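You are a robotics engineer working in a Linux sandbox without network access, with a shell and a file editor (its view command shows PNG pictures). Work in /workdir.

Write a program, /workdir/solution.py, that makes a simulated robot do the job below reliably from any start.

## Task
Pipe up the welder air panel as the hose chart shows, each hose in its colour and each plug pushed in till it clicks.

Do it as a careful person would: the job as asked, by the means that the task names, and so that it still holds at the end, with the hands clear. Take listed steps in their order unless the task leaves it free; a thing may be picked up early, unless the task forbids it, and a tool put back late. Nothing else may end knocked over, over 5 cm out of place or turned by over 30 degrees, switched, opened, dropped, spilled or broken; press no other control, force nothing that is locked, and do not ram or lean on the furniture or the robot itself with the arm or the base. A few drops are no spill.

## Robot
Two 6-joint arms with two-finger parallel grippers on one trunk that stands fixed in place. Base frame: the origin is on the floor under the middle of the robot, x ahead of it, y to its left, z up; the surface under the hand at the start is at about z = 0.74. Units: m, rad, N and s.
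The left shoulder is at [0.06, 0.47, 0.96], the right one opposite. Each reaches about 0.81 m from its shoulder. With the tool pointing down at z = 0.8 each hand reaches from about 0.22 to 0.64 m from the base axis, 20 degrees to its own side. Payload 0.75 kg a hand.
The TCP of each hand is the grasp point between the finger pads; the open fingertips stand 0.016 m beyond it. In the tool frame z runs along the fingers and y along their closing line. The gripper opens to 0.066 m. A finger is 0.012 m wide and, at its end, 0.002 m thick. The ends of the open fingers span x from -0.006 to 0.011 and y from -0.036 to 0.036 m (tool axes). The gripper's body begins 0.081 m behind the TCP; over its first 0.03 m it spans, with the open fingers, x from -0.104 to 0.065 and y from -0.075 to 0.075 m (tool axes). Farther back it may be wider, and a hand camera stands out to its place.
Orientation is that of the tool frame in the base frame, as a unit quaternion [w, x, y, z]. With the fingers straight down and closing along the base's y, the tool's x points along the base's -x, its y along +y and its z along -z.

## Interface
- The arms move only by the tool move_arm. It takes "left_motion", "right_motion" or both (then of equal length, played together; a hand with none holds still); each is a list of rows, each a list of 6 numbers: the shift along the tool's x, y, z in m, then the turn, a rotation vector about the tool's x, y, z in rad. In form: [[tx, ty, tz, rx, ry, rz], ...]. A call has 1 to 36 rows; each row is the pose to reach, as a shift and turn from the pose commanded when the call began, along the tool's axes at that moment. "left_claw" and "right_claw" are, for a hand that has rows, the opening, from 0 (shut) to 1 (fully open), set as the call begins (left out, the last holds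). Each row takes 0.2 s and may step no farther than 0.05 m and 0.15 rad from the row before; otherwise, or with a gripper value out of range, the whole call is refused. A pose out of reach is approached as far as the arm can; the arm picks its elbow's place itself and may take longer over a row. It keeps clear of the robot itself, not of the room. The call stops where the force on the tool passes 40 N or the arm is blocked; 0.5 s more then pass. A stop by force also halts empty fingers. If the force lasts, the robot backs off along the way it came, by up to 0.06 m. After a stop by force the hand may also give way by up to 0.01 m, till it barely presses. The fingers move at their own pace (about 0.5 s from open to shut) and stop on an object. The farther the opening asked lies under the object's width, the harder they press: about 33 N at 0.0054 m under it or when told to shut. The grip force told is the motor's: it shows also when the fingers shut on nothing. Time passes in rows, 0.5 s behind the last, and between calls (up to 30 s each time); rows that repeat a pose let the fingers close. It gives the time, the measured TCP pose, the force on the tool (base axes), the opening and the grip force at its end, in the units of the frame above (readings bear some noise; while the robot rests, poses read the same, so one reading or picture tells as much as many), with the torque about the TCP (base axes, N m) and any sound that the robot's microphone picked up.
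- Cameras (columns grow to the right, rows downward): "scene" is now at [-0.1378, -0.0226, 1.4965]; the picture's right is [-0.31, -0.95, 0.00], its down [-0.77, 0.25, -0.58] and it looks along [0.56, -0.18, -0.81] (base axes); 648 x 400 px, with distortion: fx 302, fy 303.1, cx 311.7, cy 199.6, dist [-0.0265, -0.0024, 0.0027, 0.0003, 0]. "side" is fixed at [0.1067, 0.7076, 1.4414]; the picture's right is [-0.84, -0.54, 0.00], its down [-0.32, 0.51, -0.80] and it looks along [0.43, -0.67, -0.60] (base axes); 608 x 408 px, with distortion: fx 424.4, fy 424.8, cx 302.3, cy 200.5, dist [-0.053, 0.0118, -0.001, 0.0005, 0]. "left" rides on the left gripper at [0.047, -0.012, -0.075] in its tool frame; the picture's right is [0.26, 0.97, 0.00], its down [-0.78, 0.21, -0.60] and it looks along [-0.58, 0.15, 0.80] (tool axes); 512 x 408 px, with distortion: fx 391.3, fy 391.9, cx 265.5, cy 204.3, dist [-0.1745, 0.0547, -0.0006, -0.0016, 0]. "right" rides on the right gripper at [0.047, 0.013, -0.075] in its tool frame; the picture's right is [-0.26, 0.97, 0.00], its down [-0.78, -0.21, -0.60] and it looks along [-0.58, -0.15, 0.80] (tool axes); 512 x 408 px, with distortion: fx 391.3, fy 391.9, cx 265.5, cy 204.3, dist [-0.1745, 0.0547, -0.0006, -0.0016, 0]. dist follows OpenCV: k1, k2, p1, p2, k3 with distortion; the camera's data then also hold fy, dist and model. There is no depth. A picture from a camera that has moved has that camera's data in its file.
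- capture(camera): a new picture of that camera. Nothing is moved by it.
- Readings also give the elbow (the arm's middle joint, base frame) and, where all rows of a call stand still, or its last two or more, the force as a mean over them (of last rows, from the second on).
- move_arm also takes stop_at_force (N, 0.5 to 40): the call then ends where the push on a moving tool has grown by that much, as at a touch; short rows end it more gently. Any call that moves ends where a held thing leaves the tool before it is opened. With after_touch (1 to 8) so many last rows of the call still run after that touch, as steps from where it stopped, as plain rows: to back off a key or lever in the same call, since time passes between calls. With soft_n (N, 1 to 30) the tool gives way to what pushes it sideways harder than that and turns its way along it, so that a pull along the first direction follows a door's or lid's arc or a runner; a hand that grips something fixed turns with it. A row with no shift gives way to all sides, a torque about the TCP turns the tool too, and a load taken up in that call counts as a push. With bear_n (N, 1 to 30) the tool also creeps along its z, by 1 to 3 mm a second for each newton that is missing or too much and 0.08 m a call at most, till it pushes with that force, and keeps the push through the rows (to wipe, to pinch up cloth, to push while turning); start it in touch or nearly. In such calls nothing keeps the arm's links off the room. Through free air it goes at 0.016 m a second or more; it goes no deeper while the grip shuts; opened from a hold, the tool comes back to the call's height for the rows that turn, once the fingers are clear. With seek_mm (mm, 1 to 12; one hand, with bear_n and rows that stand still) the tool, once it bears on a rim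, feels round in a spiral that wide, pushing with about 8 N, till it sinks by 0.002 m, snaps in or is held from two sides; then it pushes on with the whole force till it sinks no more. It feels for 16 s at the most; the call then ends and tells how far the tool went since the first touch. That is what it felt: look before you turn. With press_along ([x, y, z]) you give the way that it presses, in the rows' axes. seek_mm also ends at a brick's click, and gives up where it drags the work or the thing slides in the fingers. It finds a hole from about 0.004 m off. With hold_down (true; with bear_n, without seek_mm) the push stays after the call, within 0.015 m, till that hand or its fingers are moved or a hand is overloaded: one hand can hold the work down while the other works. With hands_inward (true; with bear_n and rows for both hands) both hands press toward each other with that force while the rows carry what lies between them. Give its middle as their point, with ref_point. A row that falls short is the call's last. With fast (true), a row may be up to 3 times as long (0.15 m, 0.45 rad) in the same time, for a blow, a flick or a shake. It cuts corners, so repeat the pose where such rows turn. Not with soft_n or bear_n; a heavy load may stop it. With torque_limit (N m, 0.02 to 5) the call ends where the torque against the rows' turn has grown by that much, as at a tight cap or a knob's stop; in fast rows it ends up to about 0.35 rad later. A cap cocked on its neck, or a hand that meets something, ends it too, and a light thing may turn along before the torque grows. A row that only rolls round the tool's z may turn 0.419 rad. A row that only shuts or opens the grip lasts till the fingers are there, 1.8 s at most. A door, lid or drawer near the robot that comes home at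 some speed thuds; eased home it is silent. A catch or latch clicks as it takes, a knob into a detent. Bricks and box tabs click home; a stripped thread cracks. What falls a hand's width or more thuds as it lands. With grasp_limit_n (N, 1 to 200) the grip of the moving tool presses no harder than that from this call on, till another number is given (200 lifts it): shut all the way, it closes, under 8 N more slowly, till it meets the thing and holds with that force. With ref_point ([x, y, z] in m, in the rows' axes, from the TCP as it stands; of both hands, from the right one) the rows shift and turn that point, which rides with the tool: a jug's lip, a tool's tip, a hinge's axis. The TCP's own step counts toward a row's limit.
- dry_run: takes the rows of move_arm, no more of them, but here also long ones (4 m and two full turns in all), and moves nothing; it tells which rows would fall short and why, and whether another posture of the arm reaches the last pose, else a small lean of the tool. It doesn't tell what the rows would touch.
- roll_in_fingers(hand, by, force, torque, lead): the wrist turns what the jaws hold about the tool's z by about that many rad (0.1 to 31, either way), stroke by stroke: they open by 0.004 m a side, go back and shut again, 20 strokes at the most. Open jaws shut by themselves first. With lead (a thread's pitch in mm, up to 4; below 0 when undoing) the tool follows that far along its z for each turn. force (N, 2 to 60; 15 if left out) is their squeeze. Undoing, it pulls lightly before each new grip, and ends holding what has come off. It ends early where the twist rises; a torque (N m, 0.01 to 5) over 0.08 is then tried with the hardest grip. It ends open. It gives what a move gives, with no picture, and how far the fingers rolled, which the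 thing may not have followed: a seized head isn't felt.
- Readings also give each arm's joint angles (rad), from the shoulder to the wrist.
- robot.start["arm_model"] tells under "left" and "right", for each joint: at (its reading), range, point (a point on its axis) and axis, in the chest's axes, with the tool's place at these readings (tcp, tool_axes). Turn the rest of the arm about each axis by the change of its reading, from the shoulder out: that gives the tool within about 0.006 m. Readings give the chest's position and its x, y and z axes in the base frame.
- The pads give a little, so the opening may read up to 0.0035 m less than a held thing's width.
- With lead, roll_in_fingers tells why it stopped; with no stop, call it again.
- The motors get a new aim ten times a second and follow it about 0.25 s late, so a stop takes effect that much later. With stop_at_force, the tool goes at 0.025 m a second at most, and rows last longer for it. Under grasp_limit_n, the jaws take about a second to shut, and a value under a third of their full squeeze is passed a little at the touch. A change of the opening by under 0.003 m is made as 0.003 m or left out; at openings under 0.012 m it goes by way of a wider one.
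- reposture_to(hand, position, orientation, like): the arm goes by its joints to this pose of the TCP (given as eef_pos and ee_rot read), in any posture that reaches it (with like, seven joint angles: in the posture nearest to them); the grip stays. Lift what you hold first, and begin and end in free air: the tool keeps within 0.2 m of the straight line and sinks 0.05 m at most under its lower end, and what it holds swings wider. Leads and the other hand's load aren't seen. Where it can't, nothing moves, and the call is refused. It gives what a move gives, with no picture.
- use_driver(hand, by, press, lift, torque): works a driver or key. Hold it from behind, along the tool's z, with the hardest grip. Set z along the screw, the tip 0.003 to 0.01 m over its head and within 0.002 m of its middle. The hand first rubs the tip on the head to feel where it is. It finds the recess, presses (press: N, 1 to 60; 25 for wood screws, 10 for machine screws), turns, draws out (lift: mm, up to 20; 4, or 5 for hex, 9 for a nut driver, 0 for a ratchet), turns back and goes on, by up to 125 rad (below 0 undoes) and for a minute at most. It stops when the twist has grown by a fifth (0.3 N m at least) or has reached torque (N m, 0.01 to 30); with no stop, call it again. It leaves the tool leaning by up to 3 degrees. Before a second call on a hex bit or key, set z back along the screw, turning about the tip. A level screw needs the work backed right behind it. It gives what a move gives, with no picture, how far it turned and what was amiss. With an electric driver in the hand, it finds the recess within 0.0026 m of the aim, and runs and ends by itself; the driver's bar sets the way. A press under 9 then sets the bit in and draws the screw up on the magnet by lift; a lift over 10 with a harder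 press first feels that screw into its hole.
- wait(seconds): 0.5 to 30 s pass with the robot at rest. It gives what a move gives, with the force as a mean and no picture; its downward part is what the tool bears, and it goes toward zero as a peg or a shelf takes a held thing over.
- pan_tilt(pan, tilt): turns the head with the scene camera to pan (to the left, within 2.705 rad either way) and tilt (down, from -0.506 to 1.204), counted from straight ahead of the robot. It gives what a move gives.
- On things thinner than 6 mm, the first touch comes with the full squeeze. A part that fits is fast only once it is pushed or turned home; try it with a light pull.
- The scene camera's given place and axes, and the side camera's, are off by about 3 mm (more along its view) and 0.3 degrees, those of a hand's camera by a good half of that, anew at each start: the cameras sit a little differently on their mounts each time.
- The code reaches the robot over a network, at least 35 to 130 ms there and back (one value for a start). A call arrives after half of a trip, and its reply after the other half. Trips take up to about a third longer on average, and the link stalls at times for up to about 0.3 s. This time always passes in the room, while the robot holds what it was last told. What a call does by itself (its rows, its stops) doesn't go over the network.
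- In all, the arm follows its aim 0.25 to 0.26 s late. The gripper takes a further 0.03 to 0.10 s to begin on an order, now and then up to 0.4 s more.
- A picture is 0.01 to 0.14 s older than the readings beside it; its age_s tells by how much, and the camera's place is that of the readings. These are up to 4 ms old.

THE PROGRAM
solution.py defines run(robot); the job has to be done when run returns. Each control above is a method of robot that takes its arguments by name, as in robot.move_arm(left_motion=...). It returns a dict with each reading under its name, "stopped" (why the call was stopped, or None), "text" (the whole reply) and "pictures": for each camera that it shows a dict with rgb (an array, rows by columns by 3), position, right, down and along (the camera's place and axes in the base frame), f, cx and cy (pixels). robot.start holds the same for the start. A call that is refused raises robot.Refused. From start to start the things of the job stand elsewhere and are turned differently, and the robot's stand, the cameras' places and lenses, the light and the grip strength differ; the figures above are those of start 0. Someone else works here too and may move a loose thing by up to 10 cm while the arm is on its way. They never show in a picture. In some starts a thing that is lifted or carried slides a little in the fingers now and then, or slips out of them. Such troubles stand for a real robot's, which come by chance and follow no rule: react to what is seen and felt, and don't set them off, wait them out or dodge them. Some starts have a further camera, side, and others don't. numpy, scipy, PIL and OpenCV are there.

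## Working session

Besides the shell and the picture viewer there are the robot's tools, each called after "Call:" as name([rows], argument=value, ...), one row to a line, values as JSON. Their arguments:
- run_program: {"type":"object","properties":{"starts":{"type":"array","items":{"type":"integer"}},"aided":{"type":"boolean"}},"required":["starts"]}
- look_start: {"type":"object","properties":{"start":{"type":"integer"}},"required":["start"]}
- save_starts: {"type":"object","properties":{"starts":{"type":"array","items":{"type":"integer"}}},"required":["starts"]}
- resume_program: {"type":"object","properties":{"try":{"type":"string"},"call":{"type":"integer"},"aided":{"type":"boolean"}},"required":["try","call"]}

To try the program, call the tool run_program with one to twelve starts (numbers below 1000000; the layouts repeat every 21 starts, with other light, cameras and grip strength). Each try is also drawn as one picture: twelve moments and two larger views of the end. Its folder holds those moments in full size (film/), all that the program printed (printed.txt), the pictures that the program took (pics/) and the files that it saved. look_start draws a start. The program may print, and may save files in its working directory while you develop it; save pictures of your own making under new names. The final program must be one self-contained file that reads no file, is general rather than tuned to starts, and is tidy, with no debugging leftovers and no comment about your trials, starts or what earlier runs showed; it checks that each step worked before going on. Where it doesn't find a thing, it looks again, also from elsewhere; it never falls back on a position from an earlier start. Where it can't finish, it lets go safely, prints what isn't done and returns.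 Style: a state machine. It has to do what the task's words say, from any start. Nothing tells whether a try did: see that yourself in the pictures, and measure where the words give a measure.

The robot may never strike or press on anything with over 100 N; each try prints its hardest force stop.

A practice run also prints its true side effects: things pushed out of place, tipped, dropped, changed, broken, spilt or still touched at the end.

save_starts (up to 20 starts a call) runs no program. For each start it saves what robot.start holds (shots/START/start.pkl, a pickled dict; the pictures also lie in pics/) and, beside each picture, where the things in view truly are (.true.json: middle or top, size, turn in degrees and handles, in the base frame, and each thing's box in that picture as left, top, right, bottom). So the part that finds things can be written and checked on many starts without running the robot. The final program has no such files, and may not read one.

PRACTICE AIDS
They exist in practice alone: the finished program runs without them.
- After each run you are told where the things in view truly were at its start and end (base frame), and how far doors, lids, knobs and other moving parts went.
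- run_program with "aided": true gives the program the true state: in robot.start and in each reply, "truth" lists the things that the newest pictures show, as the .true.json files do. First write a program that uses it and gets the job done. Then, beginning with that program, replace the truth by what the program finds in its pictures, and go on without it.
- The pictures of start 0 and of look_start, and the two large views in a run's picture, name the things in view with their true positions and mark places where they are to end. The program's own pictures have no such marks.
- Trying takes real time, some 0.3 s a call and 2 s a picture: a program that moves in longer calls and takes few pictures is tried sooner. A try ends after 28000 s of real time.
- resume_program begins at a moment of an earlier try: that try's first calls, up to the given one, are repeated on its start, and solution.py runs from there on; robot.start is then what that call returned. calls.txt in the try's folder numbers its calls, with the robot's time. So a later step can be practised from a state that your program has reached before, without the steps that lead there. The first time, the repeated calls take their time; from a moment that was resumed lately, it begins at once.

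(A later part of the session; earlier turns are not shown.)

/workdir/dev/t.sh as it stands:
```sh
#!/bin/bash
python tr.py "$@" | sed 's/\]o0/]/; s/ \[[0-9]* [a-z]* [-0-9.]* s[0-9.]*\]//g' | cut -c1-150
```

```bash
cd /workdir/dev; cat tr.py; ./t.sh 022_start108 | wc; ./t.sh 022_start108 | grep -n -i black | head -100
```

```text
import sys,re
# compact trace: tr.py RUN [from_t to_t] ; env V=1 for push details
import os
V=int(os.environ.get('V',0))
run=sys.argv[1]; lo,hi=(float(sys.argv[2]),float(sys.argv[3])) if len(sys.argv)>3 else (0,1e9)
t=0; out=['']; push=[]; last=''; heard=''
def flush():
    global push,heard
    if not push: return
    if V: out.append('   '+' '.join('%s(%s,%s)f%s/%d'%p for p in push)+heard)
    else:
        g=[p for p in push if p[3]=='-']; q=[p for p in push if p[3]!='-']
        if q: out[-1]+=' {%s,%s>%s f%s/%d%s}'%(*(g[-1][1:3] if g else '??'),q[-1][0],q[-1][3],max(p[4] for p in q),heard)
    push=[]; heard=''
for l in open('/workdir/runs/%s/trace.txt'%run):
    l=l.rstrip(); m=re.search(r' t=(\d+) #',l)
    if m: t=int(m.group(1))
    if not lo<=t<=hi: continue
    s=l.strip()
    if s.startswith('push tip'):
        m=re.match(r'push tip \[(\S+) (\S+) (\S+)\] F \[(\S+) .* f (\S+)',s); push.append((m.group(1),m.group(2),m.group(3),m.group(5),-float(m.group(4)))); continue
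    if 'move_arm' in s and push: heard+=(' '+s.split('heard:')[1].split('|')[0].strip()[:12] if 'heard' in s else '')+(' STOP' if 'stopped' in s else ''); continue
    if s.startswith(('RELEASE','ALIGN','RECOVER','RELAY','SET_DOWN')) or re.match(r'[a-z_]+, ',s): flush()
    if s.startswith('GRASP'): out.append(s[6:200].replace('tilt ','').replace('roll ','r').replace('skew ','k').replace('open ','o').replace('cost ','c'))
    elif s.startswith('NOTE'): out[-1]+=' ['+s[10:].replace('depth ','')+']'
    elif s.startswith(('RECALL','SET_DOWN','Traceback','File','INSPECT','Not done: no')) or 'Error' in s: out.append(' '+s[:140])
    elif re.match(r'[a-z_]+, ',s): out.append(' !t=%d #%s '%(t,last)+s[:120].replace('plug for port ','#'))
    elif s.startswith('grip gap') and 'force 0.' not in s: out[-1]+=' g'+s.split()[2]
    elif s.startswith('#') and 'look' in s:
        last=s.split()[0][1:]
        if 'held' in s and V: out.append('   '+s.replace('look rings ','')[:150])
    elif s.startswith('*') and V: out.append('   '+s[:130])
    elif 'move_arm' in s: out[-1]+=' <'+s.replace('move_arm','')[:150]+'>'
res=[]
for l in out:
    l=re.sub(r' land (\[.*?\])/(\S+?)/\S+ s0.00 over (\d+)',r' >\1o\3',l); l=re.sub(r'<#(\d+)\s+stopped in row (\d+).*?(\d+ N|>|$)>?',r'<#\1 stop r\2>',l)
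    l=re.sub(r'( \[\d+ \w+ none\])+',' [none]',l); l=re.sub(r': stopped in row.*','',l); l=re.sub(r', \w+ #\d+:',':',l); l=l.replace(' r0.00','').replace(' k0.0','').replace(' o27','').replace(' b1','').replace(' snap','!')
    l=re.sub(r' ?\(the readings[^>]*>?','',l); l=l[:24] if 'INSPECT' in l else l
    key=re.sub(r'[\d.]+','',l)
    if res and key==res[-1][0] and not re.match(r'\w',l): res[-1][2]+=1
    else: res.append([key,l[:200],1])
print('\n'.join(l+(' x%d'%n if n>1 else '') for _,l,n in res))
     69     883    5019
6:black5 t=208 #110 l 0.25 c0.7 at [-73 -58 8]/-30/-0 s0.72 leash 97 >[-140 168 8] g5.1
16:black6 t=559 #365 l 0.65 c0.2 at [-128 95 7]/-8/1 s0.84 >[-48 163 8] g15.0 {0.9,-0.0>13.8 f41/18} [none]
17:black5 t=604 #402 l 0.75 c1.2 at [-29 173 7]/23/1 s0.74 >[-28 57 8] g15.0 {-0.0,0.1>16.3 f41/14! STOP}
18: RECALL black6 t=674 #455
19:black5 t=685 #460 l 0.55 c0.0 at [-11 117 49]/0/-1 s0.75 RECALLED g15.0 {?,?>-14.5 f30/-6 pop}
20: SET_DOWN black5 t=694 #471
21:black5 t=716 #484 l 0.00 c0.3 at [-67 206 7]/42/1 s0.91 leash 121 >[-140 192 8] g4.5 <#493   heard:! | stopped in row 14 (left hand): the force on the
23:black6 t=737 #500 l 0.55 c0.2 at [-74 173 7]/21/1 s0.89 g14.7
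25: SET_DOWN black6 t=752 #515
26:black6 t=768 #523 l 0.55 r-0.06 c0.4 at [-78 219 7]/37/1 s0.86 g14.7
28: SET_DOWN black6 t=786 #541
29:black6 t=802 #549 l 0.55 r-0.06 c0.4 at [-71 217 7]/35/1 s0.89 g15.0
31: SET_DOWN black6 t=818 #566
32:black6 t=834 #574 l 0.65 c0.2 at [-117 -5 8]/-68/-11 s0.85 g15.0
34: SET_DOWN black6 t=850 #587
35: RECALL black6 t=858 #593 [none]
36:black5 t=868 #597 l 0.00 c0.1 at [-83 29 26]/-53/-0 s0.84 leash 85 >[-140 192 8] g2.1 <#606 stop r21>
38: SET_DOWN black5 t=880 #606
39:black5 t=896 #614 l 0.45 r-0.06 c1.0 at [-99 95 7]/-57/0 s0.75 >[-32 37 8] g14.7 {-0.2,0.5>16.8 f32/21!}
40: RECALL black6 t=963 #665
41:black5 t=975 #670 l 0.65 c0.2 at [-11 118 49]/-1/1 s0.74 RECALLED g14.4 {?,?>-15.7 f30/-3 pop}
42: SET_DOWN black5 t=984 #681
43:black5 t=1008 #694 l 0.25 c0.7 at [-120 93 8]/-25/0 s0.95 leash 97 >[-140 192 8] g5.1 <#704 stop r17>
45: SET_DOWN black5 t=1021 #704
49:black5 t=1227 #820 l 0.45 c39.0 at [-166 46 6]/-74/-2 s0.61 >[-28 47 8] g0.0
51:black6 t=1256 #838 l 0.25 c0.7 at [-147 45 8]/-64/0 s0.84 leash 97 >[-140 192 8] g4.5 <#848 stop r21>
53: SET_DOWN black6 t=1270 #848
54:black6 t=1347 #881 l 0.65 c38.5 at [-185 122 6]/-137/1 s0.63 >[-28 133 8]
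56:black5 t=1509 #945 l 0.00 o17 c1.5 at [-185 111 7]/-134/-3 s0.61 leash 91 >[-140 168 8] g4.5
57:black6 t=1550 #967 l 0.55 r-0.06 c38.8 at [-135 81 7]/-72/-1 s0.72 >[-28 113 8] g15.0 {-14.5,-2.0>-17.8 f6/7 STOP STOP STOP} {-15.3,3.0>-34.5 f6/5 STO
59: SET_DOWN black6 t=1602 #1020
60:black5 t=1634 #1038 l 0.65 c39.3 at [-65 50 10]/13/-18 s0.88 >[-28 47 8] g14.7 {0.4,-0.5>5.9 f12/27} {-0.8,-0.2>5.9 f12/31} {-0.1,1.8>14.3 f41/11} [no
```

View /workdir/runs/022_start108/film.png

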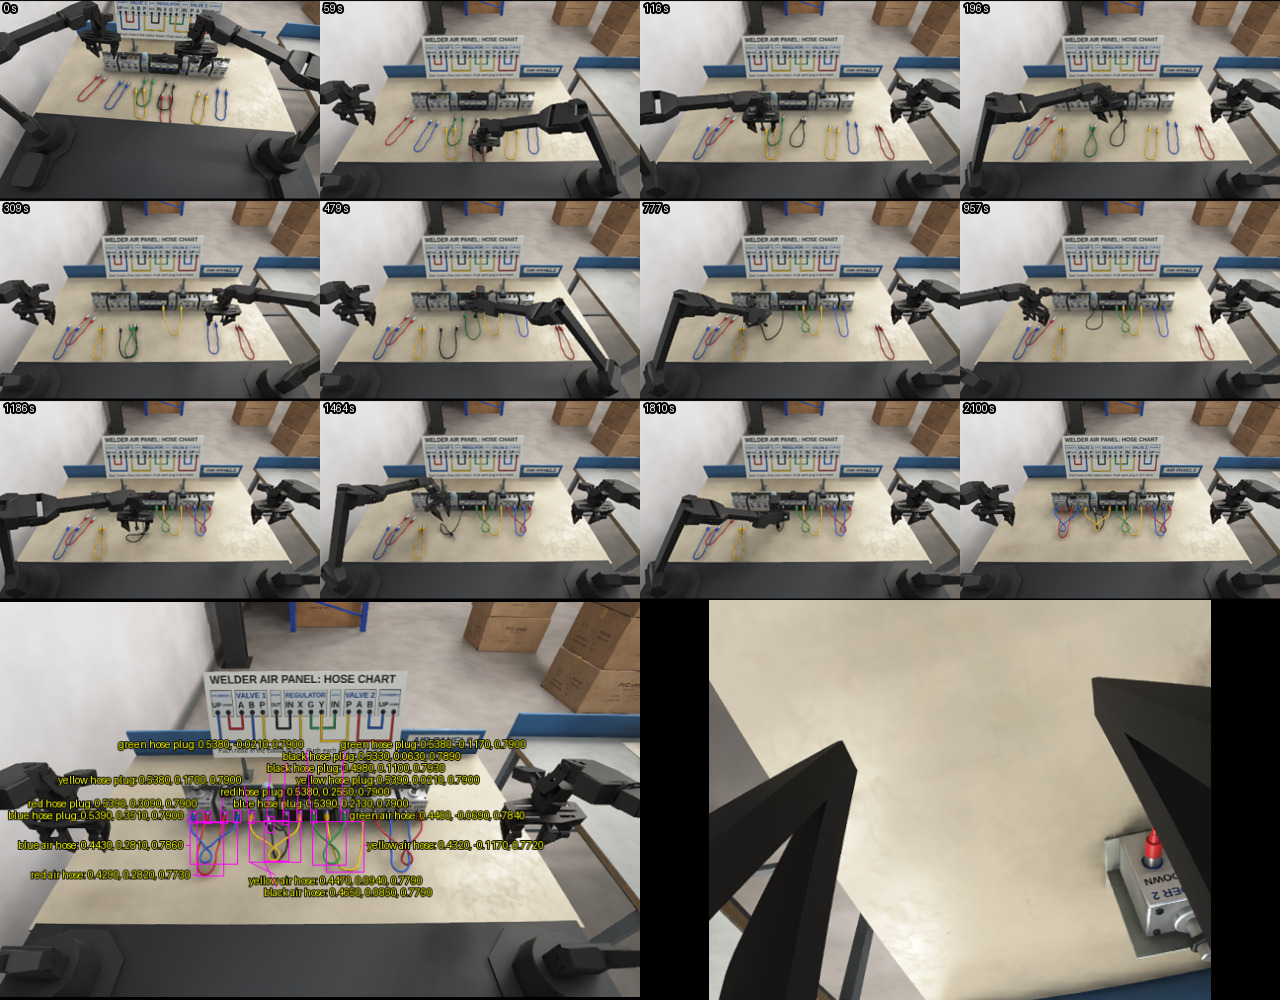

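```bash
cd /workdir/dev; ./t.sh 022_start108 540 2200
```

```text
black6 t=559 #365 l 0.65 c0.2 at [-128 95 7]/-8/1 s0.84 >[-48 163 8] g15.0 {0.9,-0.0>13.8 f41/18} [none]
black5 t=604 #402 l 0.75 c1.2 at [-29 173 7]/23/1 s0.74 >[-28 57 8] g15.0 {-0.0,0.1>16.3 f41/14! STOP}
 RECALL black6 t=674 #455
black5 t=685 #460 l 0.55 c0.0 at [-11 117 49]/0/-1 s0.75 RECALLED g15.0 {?,?>-14.5 f30/-6 pop}
 SET_DOWN black5 t=694 #471
black5 t=716 #484 l 0.00 c0.3 at [-67 206 7]/42/1 s0.91 leash 121 >[-140 192 8] g4.5 <#493   heard:! | stopped in row 14 (left hand): the force on the
 !t=723 #484 relay: the move was stopped
black6 t=737 #500 l 0.55 c0.2 at [-74 173 7]/21/1 s0.89 g14.7
 !t=747 #514 align: the plug was stopped on its way to the port
 SET_DOWN black6 t=752 #515
black6 t=768 #523 l 0.55 r-0.06 c0.4 at [-78 219 7]/37/1 s0.86 g14.7
 !t=780 #538 align: the plug was stopped on its way to the port
 SET_DOWN black6 t=786 #541
black6 t=802 #549 l 0.55 r-0.06 c0.4 at [-71 217 7]/35/1 s0.89 g15.0
 !t=813 #564 align: the plug was stopped on its way to the port
 SET_DOWN black6 t=818 #566
black6 t=834 #574 l 0.65 c0.2 at [-117 -5 8]/-68/-11 s0.85 g15.0
 !t=846 #584 align: the plug was stopped on its way to the port
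 SET_DOWN black6 t=850 #587
 RECALL black6 t=858 #593 [none]
black5 t=868 #597 l 0.00 c0.1 at [-83 29 26]/-53/-0 s0.84 leash 85 >[-140 192 8] g2.1 <#606 stop r21>
 !t=875 #597 relay: the move was stopped
 SET_DOWN black5 t=880 #606
black5 t=896 #614 l 0.45 r-0.06 c1.0 at [-99 95 7]/-57/0 s0.75 >[-32 37 8] g14.7 {-0.2,0.5>16.8 f32/21!}
 RECALL black6 t=963 #665
black5 t=975 #670 l 0.65 c0.2 at [-11 118 49]/-1/1 s0.74 RECALLED g14.4 {?,?>-15.7 f30/-3 pop}
 SET_DOWN black5 t=984 #681
black5 t=1008 #694 l 0.25 c0.7 at [-120 93 8]/-25/0 s0.95 leash 97 >[-140 192 8] g5.1 <#704 stop r17>
 !t=1017 #694 relay: the move was stopped
 SET_DOWN black5 t=1021 #704
red15 t=1097 #738 r b-1 0.75 r-0.12 o21 c8.8 at [-132 -493 8]/-8/0 s0.88 >[-55 -461 8]o1 g14.7 {0.4,0.7>15.2 f24/12!}
red12 t=1131 #766 r 0.65 r-0.06 c3.5 at [-23 -426 6]/-11/0 s0.95 g14.7 {-0.3,-0.7>15.4 f41/15!}
 !t=1178 #803 plan: there is no room for the fingers x3
black5 t=1227 #820 l 0.45 c39.0 at [-166 46 6]/-74/-2 s0.61 >[-28 47 8] g0.0
 !t=1227 #820 grasp: the fingers closed to 0.0 mm
black6 t=1256 #838 l 0.25 c0.7 at [-147 45 8]/-64/0 s0.84 leash 97 >[-140 192 8] g4.5 <#848 stop r21>
 !t=1265 #838 relay: the move was stopped
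 SET_DOWN black6 t=1270 #848
black6 t=1347 #881 l 0.65 c38.5 at [-185 122 6]/-137/1 s0.63 >[-28 133 8]
 !t=1347 #881 grasp: the fingers were held up
black5 t=1509 #945 l 0.00 o17 c1.5 at [-185 111 7]/-134/-3 s0.61 leash 91 >[-140 168 8] g4.5
black6 t=1550 #967 l 0.55 r-0.06 c38.8 at [-135 81 7]/-72/-1 s0.72 >[-28 113 8] g15.0 {-14.5,-2.0>-17.8 f6/7 STOP STOP STOP} {-15.3,3.0>-34.5 f6/5 STO
 !t=1598 #1014 insert: the plug did not find its hole
 SET_DOWN black6 t=1602 #1020
black5 t=1634 #1038 l 0.65 c39.3 at [-65 50 10]/13/-18 s0.88 >[-28 47 8] g14.7 {0.4,-0.5>5.9 f12/27} {-0.8,-0.2>5.9 f12/31} {-0.1,1.8>14.3 f41/11} [no
 !t=1733 #1132 seek: the plug was not found
yellow4 t=1844 #1183 l 0.45 r0.06 o21 c7.1 at [-130 291 7]/9/0 s0.97 >[-48 271 7]o1 g14.7 {0.4,0.0>15.9 f24/16!}
yellow7 t=1874 #1210 l 0.65 c0.8 at [-107 311 6]/59/-0 s0.97 g14.4 {0.2,-1.9>16.4 f32/19 STOP!}
red2 t=1912 #1243 l 0.65 r-0.06 k-0.2 o32 c2.4 at [-73 368 7]/-25/0 s0.93 >[-55 365 7] g14.7 {-0.4,0.5>15.5 f32/15!}
red1 t=1948 #1273 l 0.65 c0.7 at [-47 419 5]/28/1 s0.98 g15.0 {0.2,0.5>16.9 f32/15!}
blue3 t=1981 #1303 l 0.00 c0.0 at [-113 511 7]/32/1 s1.01 leash 97 >[-140 488 8] g4.5
blue0 t=2012 #1326 l b-1 0.75 r0.06 o21 c9.1 at [-133 505 6]/-2/0 s0.91 >[-63 471 8]o1 g14.4 {-0.0,-0.3>16.3 f24/14!}
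blue3 t=2047 #1355 l 0.55 c0.0 at [-115 509 6]/62/1 s1.00 g14.4 {-0.1,0.4>16.9 f32/17!}
 INSPECT  t=2075 #1382 [
```

```bash
cd /workdir/dev; ./t.sh 022_start110; echo; ./t.sh 022_start111
```

```text
red15 t=53 #22 r 0.00 c0.0 at [-58 -166 8]/14/-0 s0.79 leash 97 >[-140 -488 8] g4.4
blue3 t=98 #42 l 0.00 c0.0 at [-134 235 7]/1/-0 s0.99 leash 97 >[-140 512 8] g4.4
yellow4 t=133 #60 l 0.00 c0.0 at [-162 161 7]/14/1 s1.00 leash 97 >[-140 248 8] g4.4
green10 t=175 #82 r 0.25 o17 c5.2 at [-41 -14 8]/2/0 s0.90 leash 37 >[-140 -128 8] g4.4
black6 t=210 #103 r 0.00 c0.0 at [-123 -81 7]/-3/0 s0.83 leash 97 >[-140 32 8] g4.4
black5 t=240 #121 r 0.65 c1.9 at [-134 38 7]/-7/1 s0.68 >[-40 27 8] g14.8 {0.1,-1.0>13.5 f41/12}
black5 t=283 #155 l 0.65 r-0.24 c0.8 at [-15 116 49]/2/-1 s0.76 g14.6 {?,?>17.5 f37/4! STOP}
black6 t=311 #174 r 0.65 r0.12 c1.4 at [-43 -4 7]/-31/-0 s0.70 g14.8 {1.1,0.7>12.9 f41/15} [none]
 RECALL black6 t=396 #230
black5 t=412 #236 l 0.65 r-0.24 c0.8 at [-11 117 49]/1/0 s0.76 RECALLED g14.6 {?,?>-25.5 f30/-6 pop}
 SET_DOWN black5 t=422 #247
black5 t=454 #262 r 0.25 c0.7 at [-116 194 8]/58/2 s0.91 leash 97 >[-140 32 8] g4.9
 !t=490 #284 plan: there is no room for the fingers x5
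black6 t=559 #311 r 0.00 o17 c5.6 at [-168 -4 8]/-72/-19 s0.91 leash 73 >[-140 -8 8] g0.0
 !t=559 #311 grasp: the fingers closed to 0.0 mm
 !t=598 #335 plan: there is no room for the fingers x3
black6 t=622 #341 r 0.00 o17 c10.6 at [-173 -4 8]/-85/-7 s0.62 leash 73 >[-140 32 8] g0.0
 !t=622 #341 grasp: the fingers closed to 0.0 mm
black5 t=645 #355 r 0.00 c1.7 at [-171 -0 8]/-74/-17 s0.81 leash 103 >[-140 -32 8] g0.0
 !t=645 #355 grasp: the fingers closed to 0.0 mm
black6 t=679 #375 r 0.00 c1.0 at [-171 0 8]/-65/-0 s0.82 leash 115 >[-140 -8 8] g3.6
 !t=687 #375 relay: the hand did not arrive
 SET_DOWN black6 t=692 #384
black6 t=706 #391 r 0.55 r0.06 k0.2 o32 c2.9 at [-209 14 8]/-85/-4 s0.77 >[-28 123 8] g15.1
 !t=718 #405 align: the plug was stopped on its way to the port
 SET_DOWN black6 t=724 #408
black6 t=872 #467 r 0.00 c4.2 at [-158 41 9]/-59/-6 s0.63 leash 97 >[-140 -8 8] g4.7 <#476 stop r22>
 !t=880 #467 relay: the move was stopped
 SET_DOWN black6 t=885 #476 <#477   heard: thud>
black6 t=904 #485 r 0.55 c0.4 at [-180 -1 9]/-59/-9 s0.68 >[-28 133 8] g14.8 {13.7,-0.4>-13.6 f6/26 STOP STOP} {17.8,1.8>-16.2 f6/10 STOP STOP STOP}
 !t=937 #521 align: the plug sits badly in the fingers
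 SET_DOWN black6 t=940 #521
black6 t=959 #529 r 0.55 r-0.06 c0.7 at [-164 12 8]/-51/-8 s0.69 >[-28 133 8] g14.8
 !t=971 #543 align: the plug was stopped on its way to the port
 SET_DOWN black6 t=978 #546
black6 t=1142 #613 r 0.00 c0.4 at [-145 30 9]/-43/-9 s0.66 leash 97 >[-140 -8 8] g3.4
green8 t=1287 #674 r 0.55 c0.0 at [-174 -63 7]/0/1 s0.96 >[-48 -121 8] g14.6 {0.2,0.4>18.0 f41/12!}
 RECALL green10 t=1322 #705
green8 t=1330 #709 r 0.55 c0.0 at [-13 -21 51]/1/-2 s0.89 RECALLED g14.3 {?,?>-17.1 f30/-2 pop}
 SET_DOWN green8 t=1341 #720
green8 t=1355 #727 r 0.00 c0.2 at [-121 57 7]/7/-9 s0.80 leash 115 >[-140 88 8] g2.1
yellow9 t=1389 #745 r 0.55 r0.06 k0.2 o32 c2.1 at [-72 -232 7]/36/1 s1.01 >[-71 -193 8] g14.8 {-0.4,-0.5>16.3 f41/12!}
 RECALL yellow11 t=1426 #776
yellow9 t=1433 #780 r 0.55 c0.0 at [-13 -63 51]/0/-1 s0.88 RECALLED g14.6 {?,?>-1.8 f22/-4 pop}
 SET_DOWN yellow9 t=1444 #790
yellow9 t=1457 #797 r 0.00 c0.1 at [-118 -24 8]/-12/-0 s0.97 leash 103 >[-140 -72 8] g4.4
yellow11 t=1487 #815 r 0.65 r-0.06 o21 c3.5 at [-132 -60 8]/17/1 s0.96 >[-48 -71 8] g14.8 {0.5,-0.0>16.8 f41/12!}
yellow9 t=1523 #845 r 0.65 r-0.12 c1.2 at [-27 -123 8]/5/1 s0.97 g14.8 {-0.0,-0.2>16.3 f32/14!}
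green8 t=1559 #875 r 0.55 c0.5 at [-138 54 9]/-4/-10 s0.90 >[-40 69 8]o1 g14.6 {0.3,-0.2>16.1 f41/12}
green8 t=1595 #906 r 0.65 c0.2 at [-16 -21 50]/1/-1 s0.85 g14.6 <#914   heard:!> {?,?>14.9 f27/6}
green10 t=1615 #921 r 0.55 c0.1 at [-112 119 8]/51/-9 s0.97 g14.8 {1.9,1.0>17.1 f41/11}
green10 t=1651 #951 r 0.55 c0.1 at [-14 -117 49]/0/-1 s0.84 g14.6 {?,?>17.9 f48/9!}
yellow7 t=1682 #970 r 0.75 r0.12 k0.2 o32 c7.0 at [-139 212 8]/-1/1 s0.94 >[-71 151 9] g14.8 {-1.3,0.2>14.6 f24/13!}
yellow4 t=1723 #1001 l 0.55 r-0.06 k-0.2 o32 c1.9 at [-120 194 8]/63/1 s0.95 g15.1 {-0.0,1.1>17.0 f32/14!}
red2 t=1759 #1031 l 0.55 c0.2 at [-120 327 7]/7/1 s0.99 >[-40 345 9] g14.8 {0.6,0.7>17.3 f41/16!}
red1 t=1795 #1062 l 0.55 c0.3 at [-84 382 6]/48/1 s1.01 g14.8 {-0.5,0.7>19.1 f41/13!}
blue0 t=1833 #1093 l 0.55 r0.12 c2.5 at [-135 490 7]/5/0 s0.97 >[-63 471 9]o1 g14.8 {0.4,-0.3>16.4 f41/14}
blue0 t=1869 #1124 l 0.65 r0.24 c0.7 at [-13 351 49]/0/-1 s0.84 g14.3 {?,?>17.8 f37/9!}
blue3 t=1890 #1140 l 0.55 c0.0 at [-114 505 6]/62/1 s1.00 g14.8 {-0.2,-0.6>16.2 f32/15!}
blue13 t=1930 #1172 r 0.55 r-0.12 k-0.2 o32 c3.9 at [-173 -330 8]/-5/0 s0.96 >[-40 -345 9] g15.1 {-0.3,0.2>15.9 f32/13!}
blue14 t=1966 #1203 r 0.55 c1.8 at [-160 -394 7]/-77/-1 s0.95 g14.8 {-0.3,-0.3>15.7 f41/12}
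blue14 t=2003 #1235 r 0.55 r-0.24 c2.5 at [-12 -310 49]/0/-0 s0.85 g14.6 <#1243   heard:!> {?,?>17.0 f27/7}
red15 t=2024 #1252 r b-1 0.85 r-0.06 o21 c8.5 at [-136 -492 7]/-8/-0 s0.87 >[-55 -461 9]o1 g14.8 {-0.2,-0.6>14.7 f41/12!}
red12 t=2064 #1284 r 0.55 c0.6 at [-109 -513 7]/-58/-1 s0.92 g14.8 {1.6,0.9>17.3 f41/13!}
 INSPECT  t=2094 #1311 [


red15 t=52 #22 r 0.00 c0.0 at [-123 -171 7]/-17/1 s0.99 leash 97 >[-140 -448 8] g4.6
blue0 t=86 #41 l 0.00 c0.0 at [-112 251 7]/-0/-0 s0.97 leash 97 >[-140 488 8] g4.6
green8 t=129 #61 r 0.00 c0.0 at [-143 4 7]/-11/1 s0.99 leash 97 >[-140 -128 8] g4.5
red2 t=164 #80 l 0.55 r0.06 k0.2 o32 c2.2 at [-166 325 7]/-18/1 s1.00 >[-41 345 8] g14.6 {0.9,-1.2>16.7 f32/12!}
red1 t=198 #109 l 0.55 r-0.06 c0.6 at [-58 369 6]/37/1 s0.98 g14.4 {-0.2,-0.7>15.0 f41/16 STOP}
red1 t=232 #141 l 0.55 r0.24 c0.5 at [-15 310 50]/-0/-1 s0.84 g14.4 {?,?>17.8 f48/8}
red1 t=253 #158 l 0.55 c0.7 at [-14 309 49]/-0/-1 s0.83 g14.6 {?,?>17.3 f48/13 STOP}
yellow7 t=280 #178 l 0.65 c3.1 at [-42 107 8]/-0/0 s0.95 >[-48 121 8] g14.4 {-0.1,0.2>15.4 f32/16 STOP!}
yellow4 t=314 #208 l 0.75 r-0.12 c2.1 at [-32 128 8]/28/1 s0.94 g14.6 {-0.3,0.6>16.9 f32/16!}
blue0 t=350 #239 l 0.55 r0.12 o21 c8.0 at [-138 499 8]/11/1 s1.00 >[-63 471 8]o1 g14.6 {0.2,-0.1>13.7 f41/16 STOP}
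blue0 t=386 #271 l 0.65 r0.24 c0.9 at [-15 351 50]/-1/-1 s0.85 g14.3 {?,?>16.4 f37/7!}
blue3 t=406 #287 l 0.55 r-0.06 c0.8 at [-39 446 6]/27/1 s0.99 g14.7 {-0.9,-0.4>16.8 f32/15!}
black6 t=451 #319 r 0.65 c1.9 at [-48 -32 7]/-2/1 s0.75 >[-47 -37 8]o1 g14.8 {0.1,-1.1>14.8 f41/13}
black6 t=495 #351 l 0.65 r-0.24 c1.2 at [-17 63 50]/0/-0 s0.57 g14.6 {?,?>15.1 f37/11!}
 RECALL black5 t=514 #367
black6 t=523 #371 l 0.65 r-0.24 c1.3 at [-13 63 50]/0/0 s0.68 RECALLED g14.6 {?,?>-25.9 f30/-7 pop}
 SET_DOWN black6 t=533 #382
black6 t=555 #391 r 0.25 c1.1 at [-94 104 7]/8/-2 s0.98 leash 109 >[-140 -72 8] g4.4
black6 t=581 #407 r 0.65 c1.9 at [-140 -47 7]/-0/1 s0.80 >[-56 -47 8]o1 g14.8 {-2.1,-0.8>16.6 f41/10 STOP}
black6 t=630 #443 l 0.75 r-0.24 c1.6 at [-15 62 50]/2/-0 s0.71 g14.5 <#450 stop r3>
 !t=635 #443 align: the move was stopped
 SET_DOWN black6 t=636 #450 <#451 stop r3>
black6 t=658 #460 r 0.65 r0.06 c2.3 at [-54 -69 7]/-37/1 s0.74 >[-28 123 8] g14.7
 !t=669 #475 align: the plug was stopped on its way to the port
 SET_DOWN black6 t=676 #478
black6 t=692 #486 r 0.00 c0.4 at [-49 -71 7]/-36/-0 s0.86 leash 121 >[-140 -88 8] g4.6 <#495 stop r14>
 !t=700 #486 relay: the move was stopped
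 SET_DOWN black6 t=703 #495
black6 t=729 #509 r 0.00 c0.1 at [-112 1 8]/-20/0 s0.76 leash 97 >[-140 -112 8] g4.5 <#518 stop r15>
 !t=737 #509 relay: the move was stopped
 SET_DOWN black6 t=740 #518
black5 t=765 #531 r 0.25 c11.2 at [-103 -0 7]/2/1 s0.97 leash 121 >[-140 -88 8] g5.2 <#540 stop r15>
 !t=772 #531 relay: the move was stopped
 SET_DOWN black5 t=776 #540
 !t=812 #560 plan: there is no room for the fingers
green8 t=826 #564 r 0.65 c0.2 at [-114 -149 7]/3/1 s0.95 >[-55 -131 8] g14.9 {0.4,0.5>16.0 f24/15!}
 RECALL green10 t=865 #599
green8 t=876 #603 r 0.65 c0.2 at [-13 -21 50]/-1/-1 s0.86 RECALLED g14.5 {?,?>-24.0 f30/-4 pop}
 SET_DOWN green8 t=886 #614
green8 t=901 #621 r 0.00 c0.1 at [-129 -64 6]/-1/-0 s0.98 leash 109 >[-140 -128 8] g4.8
black6 t=931 #639 r 0.00 c0.0 at [-121 74 8]/45/2 s0.80 leash 91 >[-140 -48 8] g4.3
 !t=972 #663 plan: there is no room for the fingers x6
black5 t=1078 #701 r 0.25 c0.7 at [-139 -17 7]/-5/0 s0.78 leash 97 >[-140 -48 8] g4.7
 !t=1115 #723 plan: there is no room for the fingers
black6 t=1148 #734 r 0.65 c40.3 at [-125 -43 7]/-6/0 s0.77 >[-40 -27 8]o1 g14.9
 !t=1159 #749 align: the plug was stopped on its way to the port
 SET_DOWN black6 t=1166 #752
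black6 t=1200 #770 r 0.65 c40.3 at [-99 -42 7]/-5/-1 s0.78 >[-40 -27 8]o1 g14.7 {14.7,-0.1>-17.4 f6/2 STOP}
 !t=1220 #795 align: the plug was stopped on its way to the port
 SET_DOWN black6 t=1226 #798
black6 t=1261 #816 r 0.65 r-0.06 c40.5 at [-98 -39 7]/-6/-1 s0.75 >[-40 -27 8]o1 g14.9 {12.1,4.2>-11.3 f6/0} {11.2,4.2>-9.3 f6/4} {10.8,4.4>-8.6 f6/11
 !t=1305 #863 insert: the plug did not find its hole
 SET_DOWN black6 t=1308 #869
black6 t=1373 #902 r 0.75 c40.7 at [-105 -39 7]/-8/-0 s0.74 >[-40 -27 8]o1 g14.7 {17.9,0.7>-17.5 f6/6 STOP}
 !t=1393 #927 align: the plug was stopped on its way to the port
 SET_DOWN black6 t=1399 #930
black6 t=1429 #946 r 0.75 r-0.06 c40.9 at [-98 -35 8]/-6/-1 s0.74 >[-32 -17 8]o1 g14.9 {16.8,0.3>-17.2 f6/5} {16.9,0.8>-17.1 f6/2 STOP} {16.4,2.2>-15.
 !t=1474 #994 insert: the plug did not find its hole
 SET_DOWN black6 t=1478 #1000
black6 t=1501 #1014 r 0.65 c40.3 at [-97 -30 7]/-3/-0 s0.77 >[-28 103 8] g14.7 {14.3,1.1>-14.1 f6/2} {11.5,3.7>-10.5 f6/4} {9.6,5.7>-7.8 f6/8} {14.1,5
 !t=1546 #1062 insert: the plug did not find its hole
 SET_DOWN black6 t=1548 #1068
black6 t=1564 #1075 r 0.75 r0.12 c3.3 at [-99 -28 8]/-3/-1 s0.78 >[-28 123 8] g15.0 {16.0,-0.1>-16.5 f6/8} {15.2,1.0>-16.4 f6/9} {16.5,1.4>-16.5 f6/2 
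 !t=1603 #1123 align: the plug was stopped on its way to the port
 SET_DOWN black6 t=1610 #1126
black6 t=1625 #1134 r 0.65 r0.06 c2.2 at [-97 -24 7]/-1/-1 s0.80 >[-28 133 8] g14.9 {15.2,2.2>-14.6 f6/13} {14.2,1.5>-13.6 f6/6} {14.8,2.8>-13.8 f6/6}
 !t=1668 #1181 insert: the plug did not find its hole
 SET_DOWN black6 t=1671 #1187
black6 t=1686 #1194 r 0.65 r0.12 c2.9 at [-99 -19 7]/1/-1 s0.85 >[-28 133 8] g14.9 {13.2,1.9>-13.2 f6/11} {15.4,2.5>-14.3 f6/11} {14.1,2.2>-14.2 f6/6}
 !t=1730 #1241 insert: the plug did not find its hole
 SET_DOWN black6 t=1732 #1247
black6 t=1748 #1254 r 0.75 r-0.06 c2.6 at [-100 -16 8]/2/-1 s0.72 >[-28 133 8] g14.8 {14.8,0.3>-16.7 f6/14} {16.6,1.1>-17.5 f6/13} {16.5,1.5>-17.7 f6/
 !t=1786 #1301 align: the plug was stopped on its way to the port
 SET_DOWN black6 t=1792 #1304
black6 t=1808 #1312 r 0.65 r0.06 c2.2 at [-99 -14 7]/2/-0 s0.81 >[-28 133 8] g14.9 {14.7,0.0>-14.6 f6/5} {13.9,2.0>-13.1 f6/11} {12.1,5.2>-11.4 f6/16}
 !t=1852 #1359 insert: the plug did not find its hole
 SET_DOWN black6 t=1854 #1365
black6 t=1880 #1379 r 0.65 r0.06 c40.5 at [-101 -13 7]/3/-1 s0.83 >[-28 -7 8]o1 g14.9 {17.2,1.4>-15.4 f6/5} {15.2,0.7>-16.6 f6/6 STOP} {17.2,1.4>-16.3
 !t=1918 #1426 align: the plug was stopped on its way to the port
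 SET_DOWN black6 t=1924 #1429
black6 t=1964 #1452 r 0.65 r-0.06 c40.5 at [-96 -13 7]/2/-0 s0.77 >[-28 -7 8]o1 g14.8 {14.5,0.8>-15.2 f6/5} {14.7,1.0>-14.5 f6/6} {14.8,2.0>-15.3 f6/1
 !t=2008 #1499 insert: the plug did not find its hole
 SET_DOWN black6 t=2011 #1505
black6 t=2050 #1528 r 0.65 r-0.06 c40.5 at [-93 -15 7]/2/-0 s0.78 >[-28 -7 8]o1 g14.8 {14.6,-1.6>-17.0 f6/2 STOP} {15.3,-2.9>-20.8 f6/9 STOP STOP STOP
 !t=2090 #1575 align: the plug was stopped on its way to the port
 SET_DOWN black6 t=2097 #1578
```

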